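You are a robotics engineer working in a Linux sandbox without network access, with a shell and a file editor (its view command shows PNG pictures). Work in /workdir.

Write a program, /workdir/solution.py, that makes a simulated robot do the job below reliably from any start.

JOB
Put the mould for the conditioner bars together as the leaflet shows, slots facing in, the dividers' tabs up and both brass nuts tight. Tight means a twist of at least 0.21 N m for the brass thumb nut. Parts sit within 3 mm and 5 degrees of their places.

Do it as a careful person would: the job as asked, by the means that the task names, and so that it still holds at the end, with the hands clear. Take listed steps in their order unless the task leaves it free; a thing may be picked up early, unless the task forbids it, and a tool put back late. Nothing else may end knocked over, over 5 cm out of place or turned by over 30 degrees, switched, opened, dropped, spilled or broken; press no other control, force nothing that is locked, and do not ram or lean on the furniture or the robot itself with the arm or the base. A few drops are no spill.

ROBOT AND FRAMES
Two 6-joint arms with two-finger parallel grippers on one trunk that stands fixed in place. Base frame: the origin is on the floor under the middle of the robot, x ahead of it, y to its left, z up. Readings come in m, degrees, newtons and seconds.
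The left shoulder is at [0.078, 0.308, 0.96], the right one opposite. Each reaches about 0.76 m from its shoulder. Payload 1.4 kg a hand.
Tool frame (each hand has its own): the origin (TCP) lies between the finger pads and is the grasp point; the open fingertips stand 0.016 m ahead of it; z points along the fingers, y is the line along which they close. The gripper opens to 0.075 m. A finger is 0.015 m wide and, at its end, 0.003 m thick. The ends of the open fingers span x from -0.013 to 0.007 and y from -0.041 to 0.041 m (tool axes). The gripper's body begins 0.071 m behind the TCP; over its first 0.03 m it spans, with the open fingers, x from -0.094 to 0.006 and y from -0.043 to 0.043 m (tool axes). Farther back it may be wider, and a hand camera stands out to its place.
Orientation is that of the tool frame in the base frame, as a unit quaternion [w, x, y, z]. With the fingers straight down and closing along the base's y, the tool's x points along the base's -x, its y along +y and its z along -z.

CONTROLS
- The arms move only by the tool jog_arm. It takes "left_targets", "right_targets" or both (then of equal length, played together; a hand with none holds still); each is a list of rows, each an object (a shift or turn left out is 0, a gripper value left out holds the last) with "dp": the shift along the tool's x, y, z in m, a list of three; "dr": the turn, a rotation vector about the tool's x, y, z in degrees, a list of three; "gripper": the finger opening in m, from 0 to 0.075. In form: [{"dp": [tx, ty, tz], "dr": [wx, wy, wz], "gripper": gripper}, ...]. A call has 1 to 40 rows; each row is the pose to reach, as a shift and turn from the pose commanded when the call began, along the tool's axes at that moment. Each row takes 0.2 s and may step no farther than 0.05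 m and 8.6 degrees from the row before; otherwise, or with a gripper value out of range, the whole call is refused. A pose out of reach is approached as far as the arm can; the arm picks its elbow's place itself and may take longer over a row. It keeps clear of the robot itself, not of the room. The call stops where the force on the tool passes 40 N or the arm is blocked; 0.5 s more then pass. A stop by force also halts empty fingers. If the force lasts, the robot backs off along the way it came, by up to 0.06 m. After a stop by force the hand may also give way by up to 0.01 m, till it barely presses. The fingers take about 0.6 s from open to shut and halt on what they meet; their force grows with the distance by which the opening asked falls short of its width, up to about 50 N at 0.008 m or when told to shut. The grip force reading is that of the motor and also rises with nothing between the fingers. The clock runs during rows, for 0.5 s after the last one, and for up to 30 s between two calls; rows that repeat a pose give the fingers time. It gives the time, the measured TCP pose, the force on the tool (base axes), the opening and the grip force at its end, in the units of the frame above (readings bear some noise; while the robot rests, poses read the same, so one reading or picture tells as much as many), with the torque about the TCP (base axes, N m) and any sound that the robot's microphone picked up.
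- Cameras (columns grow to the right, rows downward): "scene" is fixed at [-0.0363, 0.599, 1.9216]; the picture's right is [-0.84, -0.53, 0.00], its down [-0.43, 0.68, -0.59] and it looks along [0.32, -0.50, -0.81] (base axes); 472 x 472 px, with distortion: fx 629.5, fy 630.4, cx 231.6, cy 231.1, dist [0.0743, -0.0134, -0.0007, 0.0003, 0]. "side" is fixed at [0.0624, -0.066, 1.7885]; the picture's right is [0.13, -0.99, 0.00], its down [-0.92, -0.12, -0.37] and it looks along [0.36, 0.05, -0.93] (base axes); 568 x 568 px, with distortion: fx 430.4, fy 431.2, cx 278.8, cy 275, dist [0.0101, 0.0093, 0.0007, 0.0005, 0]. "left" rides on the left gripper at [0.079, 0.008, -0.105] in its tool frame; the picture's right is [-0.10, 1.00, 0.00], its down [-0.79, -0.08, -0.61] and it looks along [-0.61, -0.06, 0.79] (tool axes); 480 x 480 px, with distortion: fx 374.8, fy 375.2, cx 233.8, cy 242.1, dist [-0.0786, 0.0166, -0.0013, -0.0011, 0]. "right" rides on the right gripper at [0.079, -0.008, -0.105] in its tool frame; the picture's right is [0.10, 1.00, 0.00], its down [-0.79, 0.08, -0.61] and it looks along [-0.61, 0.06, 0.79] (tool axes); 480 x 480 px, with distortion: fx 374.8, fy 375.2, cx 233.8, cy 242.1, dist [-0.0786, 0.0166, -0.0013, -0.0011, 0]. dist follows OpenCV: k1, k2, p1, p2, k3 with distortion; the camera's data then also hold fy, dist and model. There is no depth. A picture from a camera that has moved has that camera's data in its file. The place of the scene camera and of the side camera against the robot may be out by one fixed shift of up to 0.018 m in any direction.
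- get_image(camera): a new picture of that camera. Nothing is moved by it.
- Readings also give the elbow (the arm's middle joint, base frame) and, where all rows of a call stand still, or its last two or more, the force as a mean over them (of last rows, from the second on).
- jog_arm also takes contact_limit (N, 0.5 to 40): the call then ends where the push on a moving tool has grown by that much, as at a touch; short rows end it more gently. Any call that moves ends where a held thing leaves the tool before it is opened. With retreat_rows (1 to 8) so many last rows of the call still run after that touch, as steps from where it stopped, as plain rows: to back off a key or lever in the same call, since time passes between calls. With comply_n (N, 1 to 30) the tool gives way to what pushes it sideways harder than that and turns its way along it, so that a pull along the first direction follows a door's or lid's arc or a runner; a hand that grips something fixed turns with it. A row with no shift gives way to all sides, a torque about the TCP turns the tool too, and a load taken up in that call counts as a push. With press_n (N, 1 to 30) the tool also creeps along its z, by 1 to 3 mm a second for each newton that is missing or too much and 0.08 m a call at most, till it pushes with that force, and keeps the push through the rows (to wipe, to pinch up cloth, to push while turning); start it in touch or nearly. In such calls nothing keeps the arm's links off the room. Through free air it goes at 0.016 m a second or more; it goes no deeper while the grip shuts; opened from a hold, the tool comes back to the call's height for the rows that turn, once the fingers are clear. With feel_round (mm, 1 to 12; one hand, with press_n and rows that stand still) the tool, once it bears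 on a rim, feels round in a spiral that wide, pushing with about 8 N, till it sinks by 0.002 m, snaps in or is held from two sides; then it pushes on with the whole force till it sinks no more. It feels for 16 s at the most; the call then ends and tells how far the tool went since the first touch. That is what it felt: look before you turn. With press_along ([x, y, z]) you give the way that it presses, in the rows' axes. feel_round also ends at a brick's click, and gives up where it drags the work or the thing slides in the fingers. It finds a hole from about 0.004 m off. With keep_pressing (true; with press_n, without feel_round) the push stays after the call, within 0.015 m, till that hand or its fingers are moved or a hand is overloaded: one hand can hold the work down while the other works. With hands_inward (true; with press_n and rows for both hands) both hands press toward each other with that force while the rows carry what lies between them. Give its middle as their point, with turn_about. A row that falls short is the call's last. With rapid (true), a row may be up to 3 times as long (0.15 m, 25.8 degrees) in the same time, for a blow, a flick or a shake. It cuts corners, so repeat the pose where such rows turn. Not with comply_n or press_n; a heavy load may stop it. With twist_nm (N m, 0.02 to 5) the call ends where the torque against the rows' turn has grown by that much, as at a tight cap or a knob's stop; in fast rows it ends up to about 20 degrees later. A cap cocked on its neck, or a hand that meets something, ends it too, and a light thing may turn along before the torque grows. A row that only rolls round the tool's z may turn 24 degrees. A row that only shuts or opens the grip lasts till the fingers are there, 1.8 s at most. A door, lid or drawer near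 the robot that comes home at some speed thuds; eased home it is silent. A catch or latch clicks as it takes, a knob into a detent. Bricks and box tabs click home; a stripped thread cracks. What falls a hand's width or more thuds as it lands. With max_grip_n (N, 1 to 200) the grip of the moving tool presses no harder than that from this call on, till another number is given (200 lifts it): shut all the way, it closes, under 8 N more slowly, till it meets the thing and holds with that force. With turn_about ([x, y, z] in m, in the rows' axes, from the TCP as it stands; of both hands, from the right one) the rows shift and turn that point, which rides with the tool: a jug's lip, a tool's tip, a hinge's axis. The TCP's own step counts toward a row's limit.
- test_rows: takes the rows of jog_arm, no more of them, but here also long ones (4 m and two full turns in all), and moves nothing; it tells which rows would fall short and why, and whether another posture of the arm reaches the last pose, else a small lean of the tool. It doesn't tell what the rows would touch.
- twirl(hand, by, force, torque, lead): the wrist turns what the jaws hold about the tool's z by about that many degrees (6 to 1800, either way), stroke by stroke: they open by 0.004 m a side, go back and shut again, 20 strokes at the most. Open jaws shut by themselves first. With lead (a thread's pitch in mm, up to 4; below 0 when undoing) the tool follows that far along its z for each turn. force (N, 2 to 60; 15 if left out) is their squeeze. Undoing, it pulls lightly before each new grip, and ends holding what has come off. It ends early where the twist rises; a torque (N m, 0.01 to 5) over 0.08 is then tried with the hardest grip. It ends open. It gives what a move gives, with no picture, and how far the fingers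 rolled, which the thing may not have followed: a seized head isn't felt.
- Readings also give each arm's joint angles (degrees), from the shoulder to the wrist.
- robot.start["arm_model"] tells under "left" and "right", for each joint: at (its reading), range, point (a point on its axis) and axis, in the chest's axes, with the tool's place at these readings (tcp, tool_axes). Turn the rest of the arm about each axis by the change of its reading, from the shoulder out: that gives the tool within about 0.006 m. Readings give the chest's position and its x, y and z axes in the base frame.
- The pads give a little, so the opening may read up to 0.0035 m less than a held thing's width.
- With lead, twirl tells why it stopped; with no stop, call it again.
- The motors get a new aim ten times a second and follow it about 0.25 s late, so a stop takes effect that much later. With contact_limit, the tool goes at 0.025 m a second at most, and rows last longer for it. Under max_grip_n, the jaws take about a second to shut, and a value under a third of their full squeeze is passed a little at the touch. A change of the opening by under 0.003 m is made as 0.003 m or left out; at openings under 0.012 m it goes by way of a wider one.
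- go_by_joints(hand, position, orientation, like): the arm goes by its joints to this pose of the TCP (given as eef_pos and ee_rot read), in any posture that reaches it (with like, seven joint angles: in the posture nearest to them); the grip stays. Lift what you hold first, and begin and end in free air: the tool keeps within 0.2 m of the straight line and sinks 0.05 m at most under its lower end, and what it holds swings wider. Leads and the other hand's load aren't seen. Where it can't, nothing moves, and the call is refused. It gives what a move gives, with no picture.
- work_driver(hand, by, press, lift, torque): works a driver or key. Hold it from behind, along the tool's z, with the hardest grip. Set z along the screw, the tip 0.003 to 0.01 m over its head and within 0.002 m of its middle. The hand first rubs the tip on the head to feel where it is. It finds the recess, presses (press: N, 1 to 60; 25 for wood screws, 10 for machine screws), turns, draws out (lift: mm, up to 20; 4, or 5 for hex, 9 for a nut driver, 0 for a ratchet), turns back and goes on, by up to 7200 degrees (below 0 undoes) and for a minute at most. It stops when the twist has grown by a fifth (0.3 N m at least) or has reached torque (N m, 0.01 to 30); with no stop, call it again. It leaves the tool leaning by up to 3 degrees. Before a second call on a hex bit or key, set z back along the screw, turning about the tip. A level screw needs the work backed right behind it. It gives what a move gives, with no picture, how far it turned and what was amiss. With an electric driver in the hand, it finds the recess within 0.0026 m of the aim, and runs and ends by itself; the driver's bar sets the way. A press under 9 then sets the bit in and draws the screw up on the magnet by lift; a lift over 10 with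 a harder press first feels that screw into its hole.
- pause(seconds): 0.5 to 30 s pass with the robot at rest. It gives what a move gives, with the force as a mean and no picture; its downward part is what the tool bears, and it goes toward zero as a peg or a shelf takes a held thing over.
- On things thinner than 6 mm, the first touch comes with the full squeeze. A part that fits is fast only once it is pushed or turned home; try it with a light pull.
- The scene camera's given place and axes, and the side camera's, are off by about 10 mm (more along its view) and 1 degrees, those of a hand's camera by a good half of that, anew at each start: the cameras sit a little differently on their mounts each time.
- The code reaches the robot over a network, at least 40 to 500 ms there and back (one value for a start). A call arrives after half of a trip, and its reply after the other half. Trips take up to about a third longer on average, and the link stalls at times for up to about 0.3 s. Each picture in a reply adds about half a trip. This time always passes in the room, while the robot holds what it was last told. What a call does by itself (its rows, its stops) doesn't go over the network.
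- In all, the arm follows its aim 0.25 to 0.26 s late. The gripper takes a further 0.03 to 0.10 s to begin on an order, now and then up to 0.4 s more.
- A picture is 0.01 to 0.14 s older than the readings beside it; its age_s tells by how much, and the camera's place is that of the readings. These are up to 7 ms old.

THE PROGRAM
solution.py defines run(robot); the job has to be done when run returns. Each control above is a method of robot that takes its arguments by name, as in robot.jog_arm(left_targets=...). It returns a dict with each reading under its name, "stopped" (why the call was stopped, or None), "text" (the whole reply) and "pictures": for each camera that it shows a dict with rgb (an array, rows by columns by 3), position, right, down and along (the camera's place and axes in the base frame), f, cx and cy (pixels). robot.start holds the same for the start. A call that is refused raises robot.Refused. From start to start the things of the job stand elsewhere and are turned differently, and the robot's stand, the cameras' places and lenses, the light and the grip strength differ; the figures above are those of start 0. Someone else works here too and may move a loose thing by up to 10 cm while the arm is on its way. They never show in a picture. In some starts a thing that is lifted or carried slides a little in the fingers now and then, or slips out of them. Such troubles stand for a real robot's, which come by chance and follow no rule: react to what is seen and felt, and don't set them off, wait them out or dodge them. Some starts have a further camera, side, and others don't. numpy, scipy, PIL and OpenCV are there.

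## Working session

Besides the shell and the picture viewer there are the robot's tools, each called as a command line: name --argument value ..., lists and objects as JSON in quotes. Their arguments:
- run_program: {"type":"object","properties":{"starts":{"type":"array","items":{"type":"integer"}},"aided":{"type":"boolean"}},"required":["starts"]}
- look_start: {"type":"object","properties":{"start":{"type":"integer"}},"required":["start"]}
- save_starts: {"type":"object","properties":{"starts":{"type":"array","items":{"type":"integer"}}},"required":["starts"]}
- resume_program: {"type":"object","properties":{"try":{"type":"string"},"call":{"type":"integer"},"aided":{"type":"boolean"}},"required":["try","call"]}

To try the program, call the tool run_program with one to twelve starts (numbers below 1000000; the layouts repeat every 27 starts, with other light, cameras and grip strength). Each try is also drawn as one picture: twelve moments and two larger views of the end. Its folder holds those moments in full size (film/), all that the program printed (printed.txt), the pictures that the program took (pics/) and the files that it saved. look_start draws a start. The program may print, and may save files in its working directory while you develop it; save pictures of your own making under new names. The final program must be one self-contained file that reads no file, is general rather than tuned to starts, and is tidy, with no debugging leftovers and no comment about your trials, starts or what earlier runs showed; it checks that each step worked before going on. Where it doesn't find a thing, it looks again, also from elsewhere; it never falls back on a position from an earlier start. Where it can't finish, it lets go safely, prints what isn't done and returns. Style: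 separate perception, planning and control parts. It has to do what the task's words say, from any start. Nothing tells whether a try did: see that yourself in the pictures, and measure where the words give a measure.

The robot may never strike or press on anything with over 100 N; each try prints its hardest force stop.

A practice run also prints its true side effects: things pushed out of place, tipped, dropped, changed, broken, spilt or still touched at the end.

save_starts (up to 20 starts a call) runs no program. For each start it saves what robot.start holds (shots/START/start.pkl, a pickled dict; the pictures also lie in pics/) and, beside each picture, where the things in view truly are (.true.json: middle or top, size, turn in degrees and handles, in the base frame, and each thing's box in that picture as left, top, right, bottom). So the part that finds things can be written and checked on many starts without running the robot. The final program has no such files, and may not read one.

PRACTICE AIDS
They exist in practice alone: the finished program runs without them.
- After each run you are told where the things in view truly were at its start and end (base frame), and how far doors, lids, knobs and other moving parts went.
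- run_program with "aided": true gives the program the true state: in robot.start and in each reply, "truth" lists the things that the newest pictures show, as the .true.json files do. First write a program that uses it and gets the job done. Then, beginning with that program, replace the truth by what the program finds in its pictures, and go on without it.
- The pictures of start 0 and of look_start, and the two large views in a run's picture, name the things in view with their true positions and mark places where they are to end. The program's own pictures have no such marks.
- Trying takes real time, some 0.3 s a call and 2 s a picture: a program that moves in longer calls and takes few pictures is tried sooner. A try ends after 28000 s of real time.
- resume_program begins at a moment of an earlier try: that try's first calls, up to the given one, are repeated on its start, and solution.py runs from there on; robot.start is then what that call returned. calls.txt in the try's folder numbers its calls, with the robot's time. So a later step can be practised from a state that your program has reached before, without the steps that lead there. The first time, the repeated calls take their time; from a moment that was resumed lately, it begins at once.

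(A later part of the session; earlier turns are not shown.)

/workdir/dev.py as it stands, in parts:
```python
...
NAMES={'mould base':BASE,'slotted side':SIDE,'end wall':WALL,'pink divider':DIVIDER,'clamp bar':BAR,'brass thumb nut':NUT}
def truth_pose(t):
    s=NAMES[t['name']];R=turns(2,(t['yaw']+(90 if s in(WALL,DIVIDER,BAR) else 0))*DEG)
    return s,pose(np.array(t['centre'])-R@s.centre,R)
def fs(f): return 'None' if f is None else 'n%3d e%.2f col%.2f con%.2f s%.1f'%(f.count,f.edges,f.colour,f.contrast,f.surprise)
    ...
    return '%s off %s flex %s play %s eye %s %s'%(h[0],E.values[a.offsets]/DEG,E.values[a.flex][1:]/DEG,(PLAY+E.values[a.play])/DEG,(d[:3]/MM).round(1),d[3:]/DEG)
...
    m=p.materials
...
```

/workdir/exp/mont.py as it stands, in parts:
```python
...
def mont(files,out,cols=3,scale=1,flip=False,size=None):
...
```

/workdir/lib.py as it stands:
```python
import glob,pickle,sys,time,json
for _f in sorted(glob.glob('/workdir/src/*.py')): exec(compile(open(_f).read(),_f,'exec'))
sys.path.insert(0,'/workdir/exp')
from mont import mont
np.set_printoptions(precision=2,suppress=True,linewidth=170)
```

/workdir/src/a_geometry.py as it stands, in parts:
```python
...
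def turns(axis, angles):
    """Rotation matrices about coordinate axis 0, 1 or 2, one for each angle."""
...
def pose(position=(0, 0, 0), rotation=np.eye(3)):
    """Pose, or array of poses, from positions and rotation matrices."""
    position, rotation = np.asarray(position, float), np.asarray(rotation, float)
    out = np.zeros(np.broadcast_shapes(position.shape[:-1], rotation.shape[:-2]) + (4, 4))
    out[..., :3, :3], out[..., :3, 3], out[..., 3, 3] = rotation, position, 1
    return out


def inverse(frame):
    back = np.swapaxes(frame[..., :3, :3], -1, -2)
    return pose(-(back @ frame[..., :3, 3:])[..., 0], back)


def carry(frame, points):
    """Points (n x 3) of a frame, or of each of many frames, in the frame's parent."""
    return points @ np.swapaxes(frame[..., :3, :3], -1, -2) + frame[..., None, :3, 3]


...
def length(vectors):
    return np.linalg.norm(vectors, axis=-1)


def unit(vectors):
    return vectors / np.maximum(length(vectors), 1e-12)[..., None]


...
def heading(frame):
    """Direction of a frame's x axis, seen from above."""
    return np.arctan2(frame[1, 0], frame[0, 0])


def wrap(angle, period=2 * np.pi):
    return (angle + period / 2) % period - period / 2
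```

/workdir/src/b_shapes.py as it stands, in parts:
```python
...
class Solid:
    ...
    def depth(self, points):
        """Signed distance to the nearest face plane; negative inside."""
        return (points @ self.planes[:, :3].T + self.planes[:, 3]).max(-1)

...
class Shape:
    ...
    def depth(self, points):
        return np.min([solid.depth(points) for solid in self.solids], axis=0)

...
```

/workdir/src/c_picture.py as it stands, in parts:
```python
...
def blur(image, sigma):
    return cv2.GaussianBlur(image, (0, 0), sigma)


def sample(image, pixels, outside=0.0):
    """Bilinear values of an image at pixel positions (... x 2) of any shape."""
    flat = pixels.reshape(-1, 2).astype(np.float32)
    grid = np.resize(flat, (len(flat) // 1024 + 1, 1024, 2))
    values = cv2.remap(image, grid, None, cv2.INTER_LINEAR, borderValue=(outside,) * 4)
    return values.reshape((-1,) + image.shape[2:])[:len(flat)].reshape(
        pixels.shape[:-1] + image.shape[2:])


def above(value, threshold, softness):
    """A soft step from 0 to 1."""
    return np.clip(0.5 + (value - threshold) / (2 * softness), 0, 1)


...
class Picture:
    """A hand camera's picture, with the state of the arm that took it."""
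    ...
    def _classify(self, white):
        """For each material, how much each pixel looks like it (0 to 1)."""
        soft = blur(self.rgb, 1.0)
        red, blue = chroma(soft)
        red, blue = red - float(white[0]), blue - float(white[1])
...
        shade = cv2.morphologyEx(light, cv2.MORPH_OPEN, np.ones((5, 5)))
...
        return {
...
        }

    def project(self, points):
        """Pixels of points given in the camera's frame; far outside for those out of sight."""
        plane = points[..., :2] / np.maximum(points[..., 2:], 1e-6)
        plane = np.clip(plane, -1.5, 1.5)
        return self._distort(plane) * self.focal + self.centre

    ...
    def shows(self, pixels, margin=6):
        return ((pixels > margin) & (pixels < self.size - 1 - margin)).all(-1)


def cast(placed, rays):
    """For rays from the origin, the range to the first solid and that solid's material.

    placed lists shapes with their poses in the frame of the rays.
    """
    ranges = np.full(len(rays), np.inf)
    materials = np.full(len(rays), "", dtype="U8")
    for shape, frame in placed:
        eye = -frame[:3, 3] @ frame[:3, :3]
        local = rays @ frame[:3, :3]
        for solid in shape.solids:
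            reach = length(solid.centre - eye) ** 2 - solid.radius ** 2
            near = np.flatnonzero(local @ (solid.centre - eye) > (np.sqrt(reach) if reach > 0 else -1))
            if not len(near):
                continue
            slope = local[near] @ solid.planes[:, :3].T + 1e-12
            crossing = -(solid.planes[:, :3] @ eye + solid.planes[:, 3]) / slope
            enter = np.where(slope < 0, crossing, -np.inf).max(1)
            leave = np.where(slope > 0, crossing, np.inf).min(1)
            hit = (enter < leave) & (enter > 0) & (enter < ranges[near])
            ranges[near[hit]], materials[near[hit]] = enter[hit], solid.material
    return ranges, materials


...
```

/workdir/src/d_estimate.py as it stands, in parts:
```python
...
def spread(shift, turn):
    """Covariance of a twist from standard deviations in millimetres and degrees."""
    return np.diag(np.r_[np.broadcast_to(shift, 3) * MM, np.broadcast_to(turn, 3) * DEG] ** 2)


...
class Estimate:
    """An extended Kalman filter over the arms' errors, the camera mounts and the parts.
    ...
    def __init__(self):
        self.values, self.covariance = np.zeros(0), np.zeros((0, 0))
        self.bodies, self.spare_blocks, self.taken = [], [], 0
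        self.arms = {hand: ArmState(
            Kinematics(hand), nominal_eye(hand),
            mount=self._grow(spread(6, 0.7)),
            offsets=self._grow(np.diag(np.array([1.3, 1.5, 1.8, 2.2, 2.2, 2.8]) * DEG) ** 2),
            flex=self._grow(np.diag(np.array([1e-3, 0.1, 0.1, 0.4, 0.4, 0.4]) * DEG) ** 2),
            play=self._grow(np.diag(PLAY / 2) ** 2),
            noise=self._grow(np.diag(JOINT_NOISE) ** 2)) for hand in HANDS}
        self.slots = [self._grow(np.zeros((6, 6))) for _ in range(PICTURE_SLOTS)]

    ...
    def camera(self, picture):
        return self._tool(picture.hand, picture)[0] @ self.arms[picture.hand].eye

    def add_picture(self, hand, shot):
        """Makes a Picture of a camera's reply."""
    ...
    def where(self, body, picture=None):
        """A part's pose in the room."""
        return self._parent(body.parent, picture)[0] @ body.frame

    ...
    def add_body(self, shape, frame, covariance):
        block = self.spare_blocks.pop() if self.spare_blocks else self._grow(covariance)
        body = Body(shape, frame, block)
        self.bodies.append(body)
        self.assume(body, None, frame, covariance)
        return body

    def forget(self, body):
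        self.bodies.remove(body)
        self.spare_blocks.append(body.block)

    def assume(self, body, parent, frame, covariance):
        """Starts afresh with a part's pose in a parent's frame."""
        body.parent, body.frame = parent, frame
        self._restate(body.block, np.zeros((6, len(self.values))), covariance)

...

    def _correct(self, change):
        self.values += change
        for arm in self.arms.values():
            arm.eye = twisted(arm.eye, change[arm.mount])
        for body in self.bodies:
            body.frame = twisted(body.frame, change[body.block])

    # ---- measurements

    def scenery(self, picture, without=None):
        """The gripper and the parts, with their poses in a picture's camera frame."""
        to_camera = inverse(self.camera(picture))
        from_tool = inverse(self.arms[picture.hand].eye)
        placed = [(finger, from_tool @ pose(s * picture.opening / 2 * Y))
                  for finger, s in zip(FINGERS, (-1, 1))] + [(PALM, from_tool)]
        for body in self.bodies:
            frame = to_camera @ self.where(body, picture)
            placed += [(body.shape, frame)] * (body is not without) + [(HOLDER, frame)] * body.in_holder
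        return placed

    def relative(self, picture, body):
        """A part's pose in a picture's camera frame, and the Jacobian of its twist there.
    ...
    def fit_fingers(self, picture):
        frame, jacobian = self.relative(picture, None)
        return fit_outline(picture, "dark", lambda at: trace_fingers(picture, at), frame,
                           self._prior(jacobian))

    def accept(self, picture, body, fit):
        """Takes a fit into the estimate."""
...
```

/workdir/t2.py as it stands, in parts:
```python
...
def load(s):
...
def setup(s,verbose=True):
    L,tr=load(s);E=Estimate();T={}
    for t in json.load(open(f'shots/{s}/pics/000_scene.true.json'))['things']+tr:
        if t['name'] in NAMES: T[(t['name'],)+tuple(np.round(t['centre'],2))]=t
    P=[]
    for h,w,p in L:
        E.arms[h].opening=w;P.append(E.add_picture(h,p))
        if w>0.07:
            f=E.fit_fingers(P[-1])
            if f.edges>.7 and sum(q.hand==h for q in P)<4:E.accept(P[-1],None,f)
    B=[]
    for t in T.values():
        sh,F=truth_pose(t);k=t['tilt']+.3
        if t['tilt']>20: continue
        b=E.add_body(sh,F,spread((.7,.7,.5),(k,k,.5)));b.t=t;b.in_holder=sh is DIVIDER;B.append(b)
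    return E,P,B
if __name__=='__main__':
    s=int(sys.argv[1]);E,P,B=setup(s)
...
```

View /workdir/v/a.png

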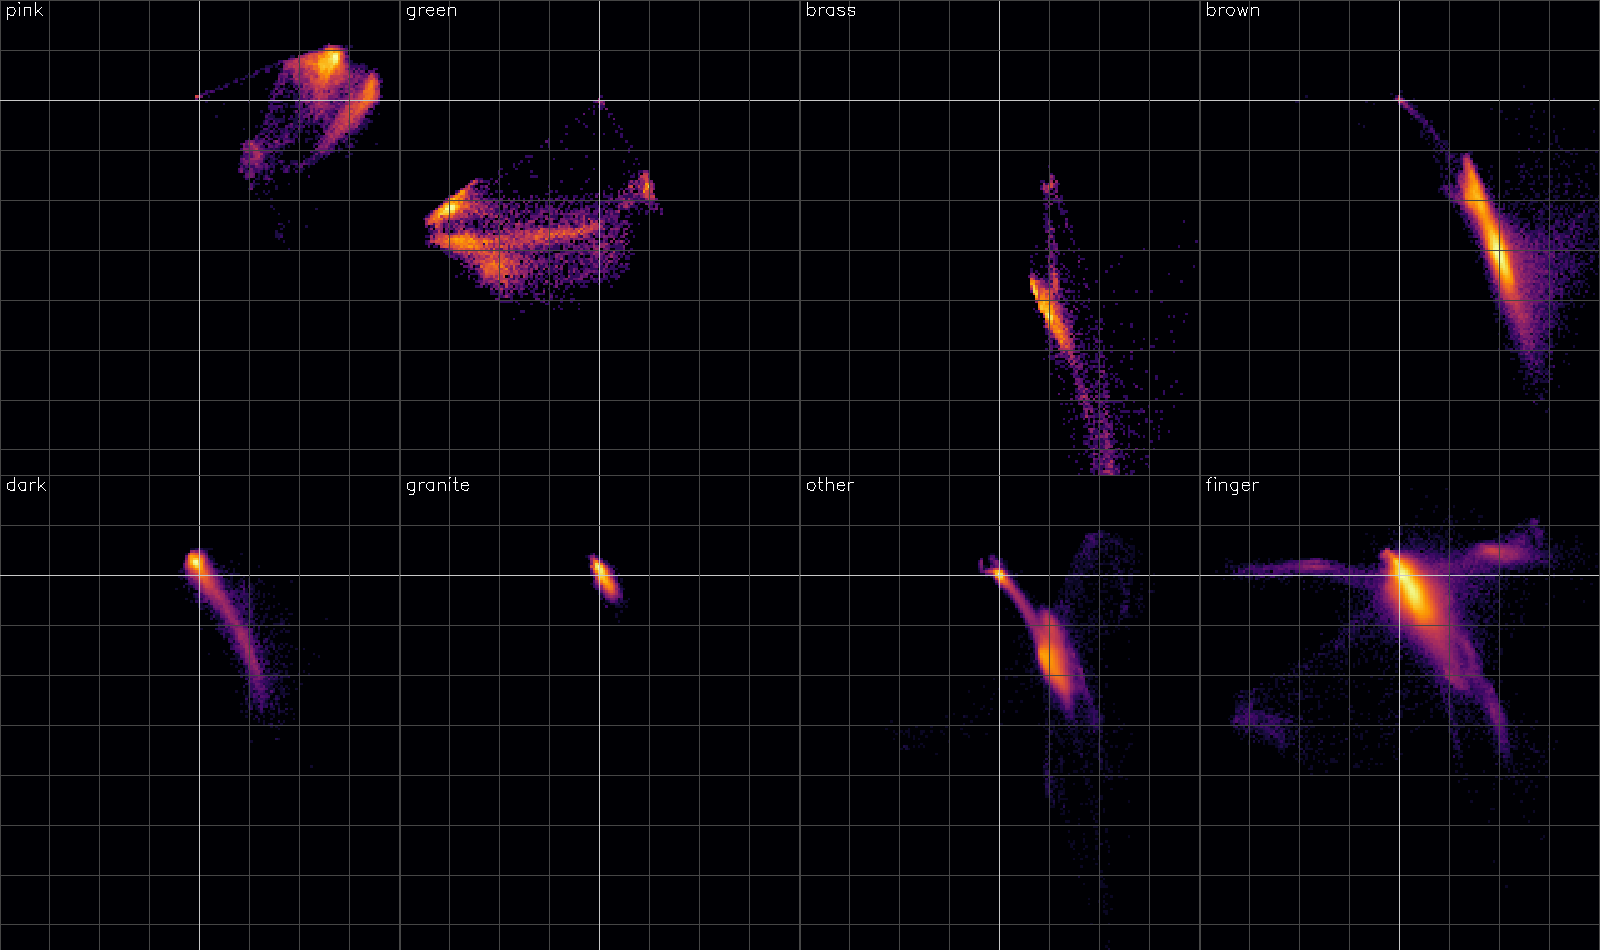

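```bash
cd /workdir; python3 - <<'E'
s=open('src/c_picture.py').read()
i=s.index("        grey = blur(self.rgb.mean(2), 0.7)");j=s.index("    def project(")
s=s[:i]+'''        light = soft.mean(2) / np.percentile(soft[..., 0], 92)
        wood = red + 0.3 * blue - 0.12 * (light - 0.5)
        warm = above(-blue, 0.2, 0.06) * above(red, 0.13, 0.04)
        grey = above(-abs(blur(red, 1.5)), -0.12, 0.04) * above(-abs(blur(blue, 1.5)), -0.2, 0.06)
        speckle = blur(np.sqrt(cv2.cornerMinEigenVal(light, 7).clip(0)), 2.5)
        shade = cv2.morphologyEx(light, cv2.MORPH_OPEN, np.ones((5, 5)))
        rosy = above(red + blue, 0.2, 0.08)
        golden = above(-red - 0.36 * blue, 0.0, 0.04)
        return {
            "pink": rosy * above(red, 0.22, 0.06),
            "green": above(-red - 0.1 * blue, 0.02, 0.08) * above(-blue, 0.2, 0.08),
            "brass": golden * above(red, 0.08, 0.04) * above(-blue, 0.55, 0.1),
            "brown": warm * above(wood, 0.165, 0.04) * above(red, 0.24, 0.04) * (1 - rosy),
            "board": warm * above(-wood, -0.19, 0.04) * (1 - golden) * above(light, 0.3, 0.05),
            "dark": (above(-light, -0.44, 0.08) * above(red, -0.14, 0.04)
                     * above(0.9 * (0.32 - light).clip(0) - red, -0.11, 0.04)),
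            "granite": grey * above(-shade, -0.62, 0.12) * above(speckle, 0.008, 0.003),
        }

'''+s[j:]
open('src/c_picture.py','w').write(s)
s=open('src/d_estimate.py').read()
s=s.replace("[1, 1, 1.5, 2.5, 2.5, 2.5]","[1.3, 1.5, 1.8, 2.2, 2.2, 2.8]")
open('src/d_estimate.py','w').write(s)
s=open('dev.py').read()
s+='''def classes(p):
    m=p.materials
    return sum(m[k][...,None]*np.array(v) for k,v in dict(pink=(200,100,255),green=(0,255,0),brass=(0,255,255),brown=(0,0,255),board=(0,70,100),dark=(255,0,0),granite=(255,255,255)).items()).clip(0,255).astype('u1')
'''
open('dev.py','w').write(s)
E
python3 - <<'E'
from t2 import *
ims=[]
for s,k in ((0,(1,7,13)),(8,(1,9,12)),(25,(2,10,12))):
    E,P,B=setup(s)
    for i in k: ims+=[P[i].rgb[...,::-1].astype('u1'),classes(P[i])]
mont(ims,'v/a.png',6,0.55)
E
```

```text
(no output)
```

View /workdir/v/a.png

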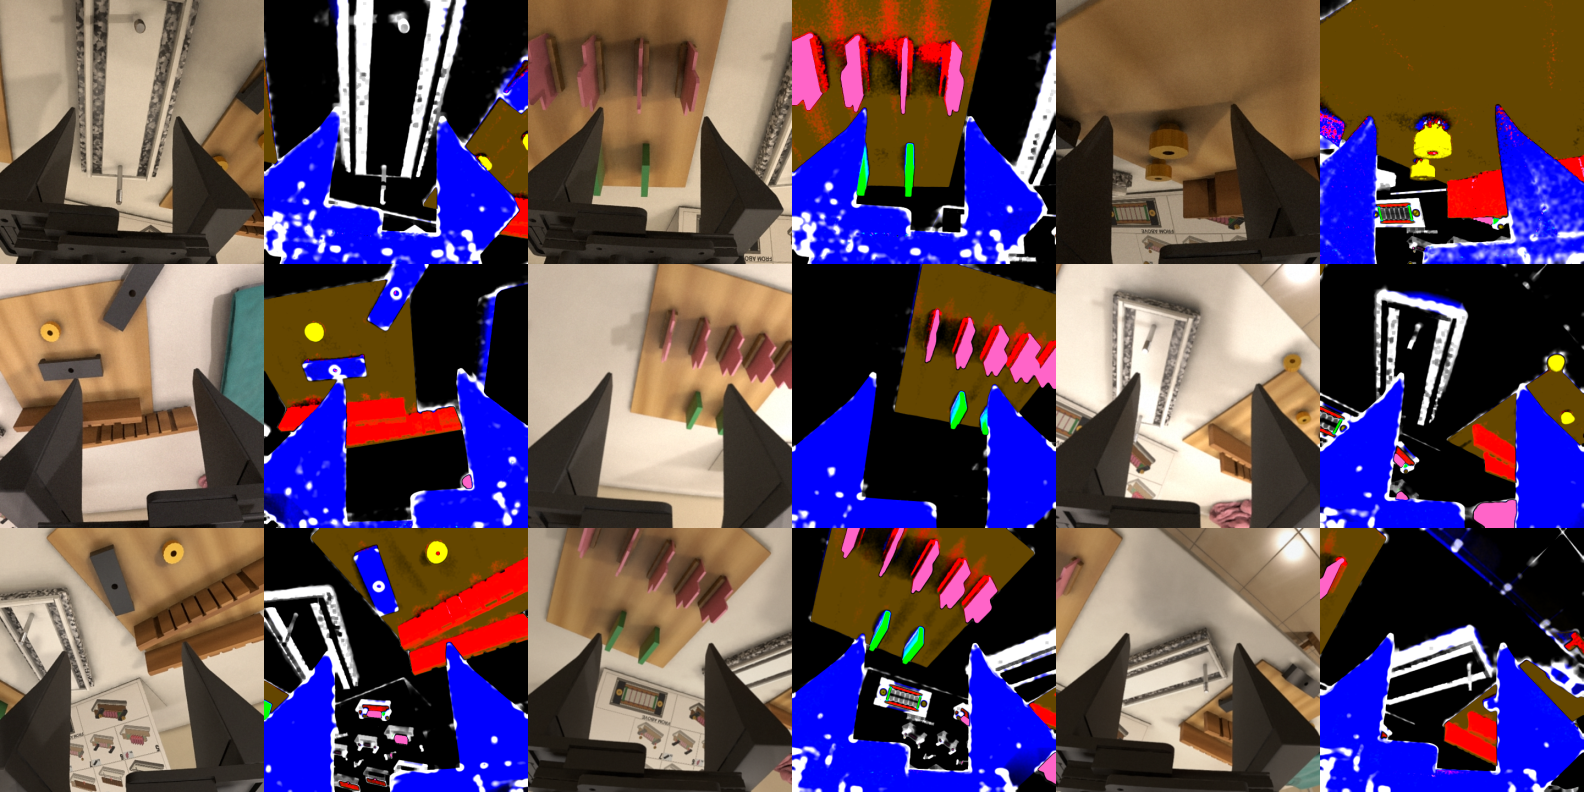

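```bash
cd /workdir
python3 - <<'E'
s=open('src/c_picture.py').read()
s=s.replace('''        return {
            "pink"''','''        green = above(-red - 0.1 * blue, 0.02, 0.08) * above(-blue, 0.2, 0.08)
        return {
            "pink"''').replace('''"green": above(-red - 0.1 * blue, 0.02, 0.08) * above(-blue, 0.2, 0.08),''','''"green": green,''').replace("above(red, -0.14, 0.04)\n","above(red, -0.14, 0.04) * (1 - green)\n").replace("above(speckle, 0.008, 0.003)","above(speckle, 0.009, 0.003)")
s=s.replace('''def cast(placed, rays):''','''def silhouette(picture, placed, margin=0):
    """Mask of the pixels that shapes, with their poses in the camera's frame, cover."""
    mask = np.zeros(picture.size[::-1], np.uint8)
    for shape, frame in placed:
        for solid in shape.solids:
            corners = carry(frame, solid.corners)
            if corners[:, 2].min() > -0.05 and corners[:, 2].max() > 0.01:
                pixels = np.rint(picture.project(corners)).astype(np.int32)
                cv2.fillConvexPoly(mask, cv2.convexHull(pixels), 1)
    return cv2.dilate(mask, np.ones((2 * margin + 1,) * 2, np.uint8)) > 0


def cast(placed, rays):''')
open('src/c_picture.py','w').write(s)
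s=open('src/d_estimate.py').read()
s=s.replace('''    def scenery(self, picture, without=None):
        """The gripper and the parts, with their poses in a picture's camera frame."""
        to_camera = inverse(self.camera(picture))
        from_tool = inverse(self.arms[picture.hand].eye)
        placed = [(finger, from_tool @ pose(s * picture.opening / 2 * Y))
                  for finger, s in zip(FINGERS, (-1, 1))] + [(PALM, from_tool)]
''','''    def gripper(self, picture):
        """The fingers and the palm, with their poses in a picture's camera frame."""
        from_tool = inverse(self.arms[picture.hand].eye)
        return [(finger, from_tool @ pose(s * picture.opening / 2 * Y))
                for finger, s in zip(FINGERS, (-1, 1))] + [(PALM, from_tool)]

    def scenery(self, picture, without=None):
        """The gripper and the parts, with their poses in a picture's camera frame."""
        to_camera = inverse(self.camera(picture))
        placed = self.gripper(picture)
''')
s=s.replace('''    # ---- measurements
''','''    def snapshot(self):
        """What restore needs to take back the measurements accepted from now on."""
        return (self.values.copy(), self.covariance.copy(), [arm.eye for arm in self.arms.values()],
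                [(body, body.frame) for body in self.bodies])

    def restore(self, snapshot):
        self.values, self.covariance = snapshot[0].copy(), snapshot[1].copy()
        for arm, eye in zip(self.arms.values(), snapshot[2]):
            arm.eye = eye
        for body, frame in snapshot[3]:
            body.frame = frame

    # ---- measurements
''')
open('src/d_estimate.py','w').write(s)
E
cat > src/e_detect.py <<'E'
# ======================================================================================
# Perception: finding parts anywhere on the table
# ======================================================================================

class Grid:
    """A raster over the table; rows run along x and columns along y."""

    def __init__(self, cell, low=(0.18, -0.80), high=(0.88, 0.66)):
        self.cell, self.low = cell, np.array(low)
        self.shape = tuple(np.ceil((np.array(high) - low) / cell).astype(int))
        self.points = np.stack(np.indices(self.shape), -1) * cell + self.low

    def index(self, points):
        """Row and column of the cell that each point lies over."""
        cells = np.rint((points[..., :2] - self.low) / self.cell).astype(int)
        return cells[..., 0].clip(0, self.shape[0] - 1), cells[..., 1].clip(0, self.shape[1] - 1)

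    def fill(self, image, corners, value):
        """Paints the convex outline of points into a raster."""
        cells = np.rint((corners[:, 1::-1] - self.low[::-1]) / self.cell * 16).astype(np.int32)
        cv2.fillConvexPoly(image, cv2.convexHull(cells), value, cv2.LINE_8, 4)


MAP = Grid(2.5 * MM)
FLIP_X, FLIP_Z = turns(0, np.pi), turns(2, np.pi)
UPRIGHT, ON_BACK, ON_FACE = np.eye(3), turns(0, np.pi / 2), turns(0, -np.pi / 2)

# The ways in which each shape can rest on a level surface, in groups that look alike from afar.
RESTS = {
    BASE: [[UPRIGHT]],
    SIDE: [[UPRIGHT, FLIP_Z], [ON_BACK, FLIP_Z @ ON_BACK, ON_FACE, FLIP_Z @ ON_FACE]],
    WALL: [[UPRIGHT], [ON_BACK, FLIP_Z @ ON_BACK]],
    DIVIDER: [[UPRIGHT], [ON_BACK], [FLIP_Z @ ON_BACK]],
    BAR: [[UPRIGHT, FLIP_X, ON_BACK, ON_FACE]],
    NUT: [[UPRIGHT, FLIP_X] + [turns(2, yaw * DEG) @ turns(1, tilt * DEG)
                               for tilt in (53, 90) for yaw in range(0, 360, 30)]],
}


def resting(shape, rotation, centre, level):
    """The pose of a shape, turned so, with its middle over a point and its foot on a level."""
    return pose(np.r_[centre[:2] - (rotation @ shape.centre)[:2],
                      level - (shape.corners @ rotation[2]).min()], rotation)


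def plan_view(picture, camera, layers, z):
    """A picture's layers as they fall on a level plane over the table."""
    coarse = MAP.points[::4, ::4]
    points = carry(inverse(camera), np.dstack([coarse, np.full(coarse.shape[:2], z)]))
    pixels = picture.project(points).astype(np.float32)
    pixels = cv2.warpAffine(pixels, np.diag([4.0, 4.0, 1])[:2], MAP.shape[::-1],
                            borderValue=(-1e4, -1e4))
    return cv2.remap(layers, pixels, None, cv2.INTER_LINEAR)


class Evidence:
    """For each spot over the table, the share of pictures that show a material there.

    Parts that are known already explain their own colour, and hide what lies behind them.
    """

    def __init__(self, estimate, pictures, material):
        self.views, self.levels = [], {}
        for picture in pictures:
            colour = picture.materials[material]
            known = estimate.scenery(picture)[3:]
            explained = silhouette(picture, [k for k in known if k[0].material == material], 2)
            clear = ~silhouette(picture, estimate.gripper(picture), 6) & ~explained
            clear &= ~silhouette(picture, known) | (colour > 0.5)
            self.views.append((picture, estimate.camera(picture),
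                               np.dstack([colour * clear, clear]).astype(np.float32)))

    def sums(self, z):
        return sum(plan_view(*view, z) for view in self.views)

    def at(self, z):
        key = round(z / (4 * MM))
        if key not in self.levels:
            sums = self.sums(key * 4 * MM)
            self.levels[key] = sums[..., 0] / (sums[..., 1] + 0.3)
        return self.levels[key]


def footprint_kernel(shape, rotation, height):
    """Weights that favour a shape's section at a height over its foot, and not its surround."""
    half = int((shape.radius + 16 * MM) / MAP.cell)
    fine = (np.stack(np.indices((4 * half + 2,) * 2), -1) - 2 * half - 0.5) * MAP.cell / 2
    points = carry(inverse(resting(shape, rotation, np.zeros(2), 0)),
                   np.dstack([fine, np.full(fine.shape[:2], height)]))
    inside = np.minimum.reduce([solid.depth(points) for solid in shape.solids
                                if solid.material == shape.material]) < 0.5 * MM
    if shape is BASE:
        inside &= shape.depth(points + 3 * MM * Z) > 0
    inside = cv2.resize(inside.astype(np.float32), (2 * half + 1,) * 2, interpolation=cv2.INTER_AREA)
    grown = [cv2.dilate(inside, np.ones((k, k), np.uint8)) > 0.1 for k in (3, 9)]
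    surround = grown[1] & ~grown[0]
    return (inside / inside.sum() - 0.6 * surround / surround.sum()).astype(np.float32)


def candidates(evidence, shape, rotation, level, count):
    """The best matches of a resting shape as (score, middle, yaw)."""
    tall = np.ptp(shape.corners @ rotation[2])
    heights = ([(SLAB_TOP - 1) * MM] if shape is BASE else [0.7 * tall] if tall < 0.025
               else [0.35 * tall, 0.62 * tall, 0.9 * tall])
    layers = [evidence.at(level + height) for height in heights]
    rows, columns = np.nonzero(np.min(layers, 0) > 0.25)
    if not len(rows):
        return []
    kernels = [footprint_kernel(shape, rotation, height) for height in heights]
    half = len(kernels[0]) // 2
    window = np.s_[max(rows.min() - half, 0):rows.max() + half,
                   max(columns.min() - half, 0):columns.max() + half]
    yaws = [0] if shape is NUT else np.arange(0, 180, 3 if shape.radius > 0.1 else 6)
    scores = []
    for yaw in yaws:
        spin = cv2.getRotationMatrix2D((half, half), float(yaw), 1)
        scores.append(np.mean([
            cv2.filter2D(layer[window], -1, cv2.warpAffine(kernel, spin, kernel.shape),
                         borderType=cv2.BORDER_CONSTANT)
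            for layer, kernel in zip(layers, kernels)], 0))
    best, found = np.max(scores, 0), []
    for _ in range(count):
        row, column = np.unravel_index(best.argmax(), best.shape)
        found.append((best[row, column], MAP.points[window][row, column],
                      yaws[np.argmax([s[row, column] for s in scores])] * DEG))
        cv2.circle(best, (int(column), int(row)), 7, -1.0, -1)
    return found


def convincing(fit):
    """Whether a fit shows that the part is there."""
    return (fit is not None and fit.count >= 25 and fit.edges > 0.42 and fit.colour > 0.4
            and fit.surprise < 5.5)


def merit(fit):
    """How well a fit explains its picture, from about -0.5 to 1."""
    return (fit.edges + fit.colour + fit.contrast - 1.0) / 2 - 0.004 * fit.surprise ** 2


class Finder:
    """Finds parts in sets of pictures and enters them in the estimate."""

    def __init__(self, estimate):
        self.estimate = estimate
        self.boards = np.zeros(MAP.shape, bool)

    def map_boards(self, pictures):
        """Notes where the wooden boards lie; parts on them count as board."""
        sums = Evidence(self.estimate, pictures, "board").sums(BOARD_Z)
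        wood = (sums[..., 0] > 0.5 * sums[..., 1]) & (sums[..., 1] > 0.5)
        wood = cv2.morphologyEx(wood.astype(np.uint8), cv2.MORPH_OPEN, np.ones((7, 7), np.uint8))
        count, labels = cv2.connectedComponents(cv2.dilate(wood, np.ones((13, 13), np.uint8)))
        boards = np.zeros(MAP.shape, np.uint8)
        for label in range(1, count):
            points = MAP.points[(labels == label) & (wood > 0)].astype(np.float32)
            if len(points) * MAP.cell ** 2 > 0.012:
                MAP.fill(boards, cv2.boxPoints(cv2.minAreaRect(points)), 1)
        self.boards = boards > 0

    def support(self, shape, rotation, centre):
        """The level that a shape's middle rests over, and whether it may straddle an edge."""
        points = carry(resting(shape, rotation, centre, 0), shape.skin)
        share = self.boards[MAP.index(points)].mean()
        return TABLE_Z + (BOARD_Z - TABLE_Z) * above(share, 0.45, 0.25), 0.01 < share < 0.99

    def best_views(self, body, pictures, count):
        """The pictures that show the most of a part."""
        def size(picture):
            frame = self.estimate.relative(picture, body)[0]
            points = carry(frame, body.shape.skin[::len(body.shape.skin) // 60])
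            points = points[picture.shows(picture.project(points))]
            clear = cast(self.estimate.scenery(picture, body), unit(points))[0] > length(points)
            return (1 / length(points[clear])).sum()

        sizes = np.array([size(picture) for picture in pictures])
        return [pictures[k] for k in np.argsort(-sizes)[:count] if sizes[k] > 0.2 * sizes.max()]

    def confirm(self, body, pictures):
        """Takes a part's convincing fits into the estimate; gives the mean merit of all fits."""
        merits, weights = [0.0], [5.0]
        for picture in pictures:
            fit = self.estimate.fit(picture, body)
            if convincing(fit):
                self.estimate.accept(picture, body, fit)
            if fit:
                merits.append(merit(fit))
                weights.append(np.sqrt(fit.count) * 4)
        return np.average(merits, weights=weights)

    def best_pose(self, body, guesses, pictures):
        """Tries (pose, covariance) guesses for a part; gives the best one's merit and its guess."""
        saved = self.estimate.snapshot()
        merits = np.zeros(len(guesses))
        alive = range(len(guesses))
        for views, survivors in ((1, 6), (4, 1))[len(guesses) <= 6:]:
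            self.estimate.assume(body, None, *guesses[alive[0]])
            chosen = self.best_views(body, pictures, views)
            for k in alive:
                self.estimate.assume(body, None, *guesses[k])
                merits[k] = self.confirm(body, chosen) - 0.01 * (k > 0)
                self.estimate.restore(saved)
            alive = sorted(alive, key=lambda k: -merits[k])[:survivors]
        return merits[alive[0]], guesses[alive[0]]

    def guesses(self, shape, rotations, centre, yaw):
        """Poses, with their covariances, for a shape that rests about there."""
        out = []
        for rotation in rotations:
            rotation = turns(2, yaw) @ rotation
            level, straddles = self.support(shape, rotation, centre)
            if shape is BASE:
                level, covariance = TABLE_Z, spread((12, 12, 0.5), (0.1, 0.1, 3))
            elif shape is NUT:
                lying = abs(rotation[2, 2]) < 0.9
                covariance = spread((4, 4, 3 if straddles else 1.5),
                                    (9, 9, 12) if lying or straddles else 2)
            else:
                covariance = spread((4, 4, 3), (5, 5, 4)) if straddles else spread((4, 4, 1), (1, 1, 4))
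            out.append((resting(shape, rotation, centre, level), covariance))
        return out

    def find(self, shape, pictures, least=0.33):
        """Adds the best instance of a shape that the estimate doesn't hold yet, if there is one."""
        evidence = Evidence(self.estimate, pictures, shape.material)
        level = TABLE_Z if shape is BASE else BOARD_Z - 2 * MM
        options = [(score, rotations, centre, yaw) for rotations in RESTS[shape]
                   for score, centre, yaw in candidates(evidence, shape, rotations[0], level, 3)]
        options = sorted([option for option in options if option[0] > 0.12], key=lambda o: -o[0])
        body = self.estimate.add_body(shape, pose(), spread(1, 1))
        best_merit, best = least, None
        for _, rotations, centre, yaw in options[:4]:
            body.in_holder = shape is DIVIDER and rotations[0] is UPRIGHT
            quality, guess = self.best_pose(body, self.guesses(shape, rotations, centre, yaw), pictures)
            if quality > best_merit:
                best_merit, best = quality, (guess, body.in_holder)
            if best_merit > 0.55:
                break
        if best is None:
            self.estimate.forget(body)
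            return None
        self.estimate.assume(body, None, *best[0])
        body.in_holder = best[1]
        body.merit = self.confirm(body, self.best_views(body, pictures, 5))
        return body
E
cat > t6.py <<'E'
from t2 import *
def truths(s,tr):
    T={}
    for t in json.load(open(f'shots/{s}/pics/000_scene.true.json'))['things']+tr:
        if t['name'] in NAMES: T[(t['name'],)+tuple(np.round(t['centre'],2))]=t
    return list(T.values())
def report(E,T):
    used=set()
    for b in E.bodies:
        F=E.where(b);c=carry(F,b.shape.centre[None])[0];ts=[t for t in T if NAMES[t['name']] is b.shape];t=min(ts,key=lambda t:length(c-t['centre']));used.add(id(t))
        print('  %-9s m%.2f'%(b.shape.name,getattr(b,'merit',0)),((c-t['centre'])/MM).round(1),'yaw %.1f'%(wrap(heading(F)-heading(truth_pose(t)[1]),np.pi)/DEG),'tilt %.0f/%d'%(np.arccos(F[2,2])/DEG,t['tilt']))
    print('  missing',[(t['name'],t['centre']) for t in T if id(t) not in used])
if __name__=='__main__':
  for s in map(int,sys.argv[1:]):
    L,tr=load(s);E=Estimate();P=[];t0=time.time()
    for h,w,p in L:
        E.arms[h].opening=w;P.append(E.add_picture(h,p))
        if w>0.07:
            f=E.fit_fingers(P[-1])
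            if f.edges>.7 and sum(q.hand==h for q in P)<4:E.accept(P[-1],None,f)
    F=Finder(E)
    sc=[(candidates(Evidence(E,[p],'granite'),BASE,UPRIGHT,TABLE_Z,1) or [(0,)])[0][0] for p in P];print(np.round(sc,2))
    p=P[np.argmax(sc)];b=F.find(BASE,[p]);print(time.time()-t0)
    for k in np.argsort(sc)[::-1][1:]:
        f=E.fit(P[k],b)
        if f:print(k,fs(f),'%.2f'%merit(f),end=' | ')
        if convincing(f) and f.count>150:E.accept(P[k],b,f)
    print();F.map_boards(P)
    for sh,n in((SIDE,2),(WALL,2),(DIVIDER,5),(BAR,2),(NUT,2)):
        for i in range(n):F.find(sh,P)
        print(sh.name,'%.1f'%(time.time()-t0),end=' ')
    print();report(E,truths(s,tr));pickle.dump((E.camera(P[0]),F.boards),open('v/x.pkl','wb'))
    cv2.imwrite(f'v/boards{s}.png',F.boards.astype('u1')*255)
E
python3 t6.py 3 17
```

```text
[0.05 0.04 0.14 0.11 0.25 0.22 0.32 0.02 0.14 0.12 0.32 0.29 0.27 0.17 0.17 0.07]
6.730264186859131
10 n259 e0.86 col0.73 con0.39 s3.6 0.44 | 11 n260 e0.83 col0.78 con0.42 s2.5 0.49 | 12 n256 e0.84 col0.85 con0.28 s2.5 0.46 | 4 n260 e0.81 col0.78 con0.30 s2.8 0.41 | 5 n258 e0.83 col0.80 con0.40 s2.1 0.50 | 13 n260 e0.85 col0.78 con0.34 s2.2 0.47 | 14 n260 e0.87 col0.78 con0.34 s0.7 0.49 | 2 n260 e0.47 col0.83 con0.23 s3.9 0.20 | 8 n235 e0.70 col0.79 con0.58 s2.6 0.51 | 9 n260 e0.85 col0.86 con0.23 s4.1 0.40 | 3 n158 e0.60 col0.98 con0.19 s2.9 0.35 | 15 n260 e0.81 col0.86 con0.40 s3.4 0.49 | 
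side 19.1 end wall 20.5 divider 26.8 clamp bar 29.8 nut 42.5 
  base      m0.44 [ 8.6  0.9 -2. ] yaw 0.3 tilt 0/0
  side      m0.37 [ 4.  13.   2.9] yaw -0.1 tilt 0/0
  side      m0.35 [ 23.8  14.8 -15.8] yaw -0.1 tilt 87/0
  end wall  m0.67 [ 6.4 -2.   0.1] yaw -0.5 tilt 1/0
  end wall  m0.87 [ 6.8 -2.4  0.4] yaw -0.6 tilt 1/0
  divider   m0.80 [ 6.4 -0.8  1. ] yaw -0.5 tilt 1/0
  divider   m0.79 [ 5.5 -0.9  1.5] yaw -0.4 tilt 1/0
  divider   m0.77 [ 5.7 -1.   1.8] yaw -0.3 tilt 1/0
  divider   m0.71 [ 6.  -1.4  2.1] yaw -0.6 tilt 1/0
  divider   m0.74 [ 5.2 -1.7  2.2] yaw -0.4 tilt 0/0
  clamp bar m0.73 [ 5.   3.6 -0.4] yaw 0.1 tilt 5/5
  clamp bar m0.52 [4.5 3.6 1.1] yaw -0.3 tilt 0/0
  missing [('brass thumb nut', [0.555, 0.257, 0.758]), ('brass thumb nut', [0.738, 0.219, 0.75])]
[0.08 0.06 0.17 0.15 0.33 0.24 0.25 0.09 0.33 0.16 0.39 0.45 0.36 0.34 0.34 0.13]
5.44704532623291
10 n258 e0.83 col0.83 con0.41 s3.5 0.49 | 12 n255 e0.75 col0.79 con0.65 s1.8 0.58 | 13 n260 e0.71 col0.80 con0.63 s2.4 0.55 | 14 n260 e0.77 col0.81 con0.64 s0.5 0.61 | 8 n255 e0.77 col0.84 con0.51 s1.9 0.54 | 4 n257 e0.85 col0.95 con0.38 s0.9 0.58 | 6 n257 e0.86 col0.84 con0.46 s1.6 0.57 | 5 n255 e0.86 col0.92 con0.41 s1.4 0.59 | 2 n260 e0.70 col0.78 con0.19 s1.6 0.33 | 9 n 43 e0.77 col0.65 con0.82 s1.1 0.61 | 3 n254 e0.63 col0.91 con0.07 s1.0 0.30 | 15 n228 e0.90 col0.74 con0.40 s3.1 0.48 | 
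side 16.9 end wall 18.3 divider 23.7 clamp bar 26.4 nut 36.4 
  base      m0.57 [ 5.2  3.5 -1.2] yaw 0.4 tilt 0/0
  side      m0.59 [2.2 4.6 3. ] yaw -0.5 tilt 0/0
  side      m0.43 [ 2.4 14.7  1.9] yaw 0.2 tilt 0/0
  end wall  m0.71 [6.8 2.  0.5] yaw 0.4 tilt 0/0
  end wall  m0.78 [6.2 1.6 0.7] yaw 0.5 tilt 1/0
  divider   m0.75 [6.  1.8 2.1] yaw 0.6 tilt 1/0
  divider   m0.73 [6.4 2.1 2. ] yaw 0.6 tilt 0/0
  divider   m0.76 [6.5 2.5 1.7] yaw 0.5 tilt 0/0
  divider   m0.76 [5.8 2.7 1.2] yaw 0.5 tilt 0/0
  divider   m0.78 [5.9 2.3 2. ] yaw 0.5 tilt 0/0
  clamp bar m0.76 [2.4 5.8 1.9] yaw 0.4 tilt 1/0
  clamp bar m0.64 [2.8 4.9 1.8] yaw 0.2 tilt 1/0
  nut       m0.36 [ 9.5 12.  -6.6] yaw 12.4 tilt 179/180
  missing [('brass thumb nut', [0.661, 0.056, 0.752])]
```

```bash
cd /workdir; cat > t7.py <<'E'
from dev import *
ims=[]
for s in range(27):
    S=pickle.load(open(f'shots/{s}/start.pkl','rb'));sh=S['pictures']['scene']
    p=Picture(sh,'x',0,0,0,0,(0,0));C=pose(sh['position'],np.column_stack([sh['right'],sh['down'],sh['along']]))
    k=330;xs=np.arange(.92,.24,-1/k);ys=np.arange(.5,-.7,-1/k);G=np.stack(np.meshgrid(xs,ys,[.745],indexing='ij'),-1)[:,:,0]
    im=sample(p.rgb,p.project(carry(inverse(C),G)))[...,::-1];im=(255*(im/np.percentile(im,98)).clip(0,1)**.7).astype('u1').copy()
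    px=lambda P:np.rint(np.c_[(.5-P[:,1])*k,(.92-P[:,0])*k]*16).astype(np.int32)
    for t in json.load(open(f'shots/{s}/pics/000_scene.true.json'))['things']:
        if t['name'] in NAMES:
            sp,F=truth_pose(t);cv2.polylines(im,[cv2.convexHull(px(carry(F,sp.corners)))],True,(0,0,255) if t['tilt']>20 else (255,0,0),1,cv2.LINE_AA,4)
    for y in(.3,-.3):cv2.circle(im,tuple(px(np.array([[.06,y]]))[0]),int(.5*k*16),(0,160,0),1,cv2.LINE_AA,4)
    cv2.putText(im,str(s),(3,20),0,.7,(0,0,255),2);ims.append(im)
mont(ims,'v/a.png',4)
E
python3 t7.py
```

```text
(no output)
```

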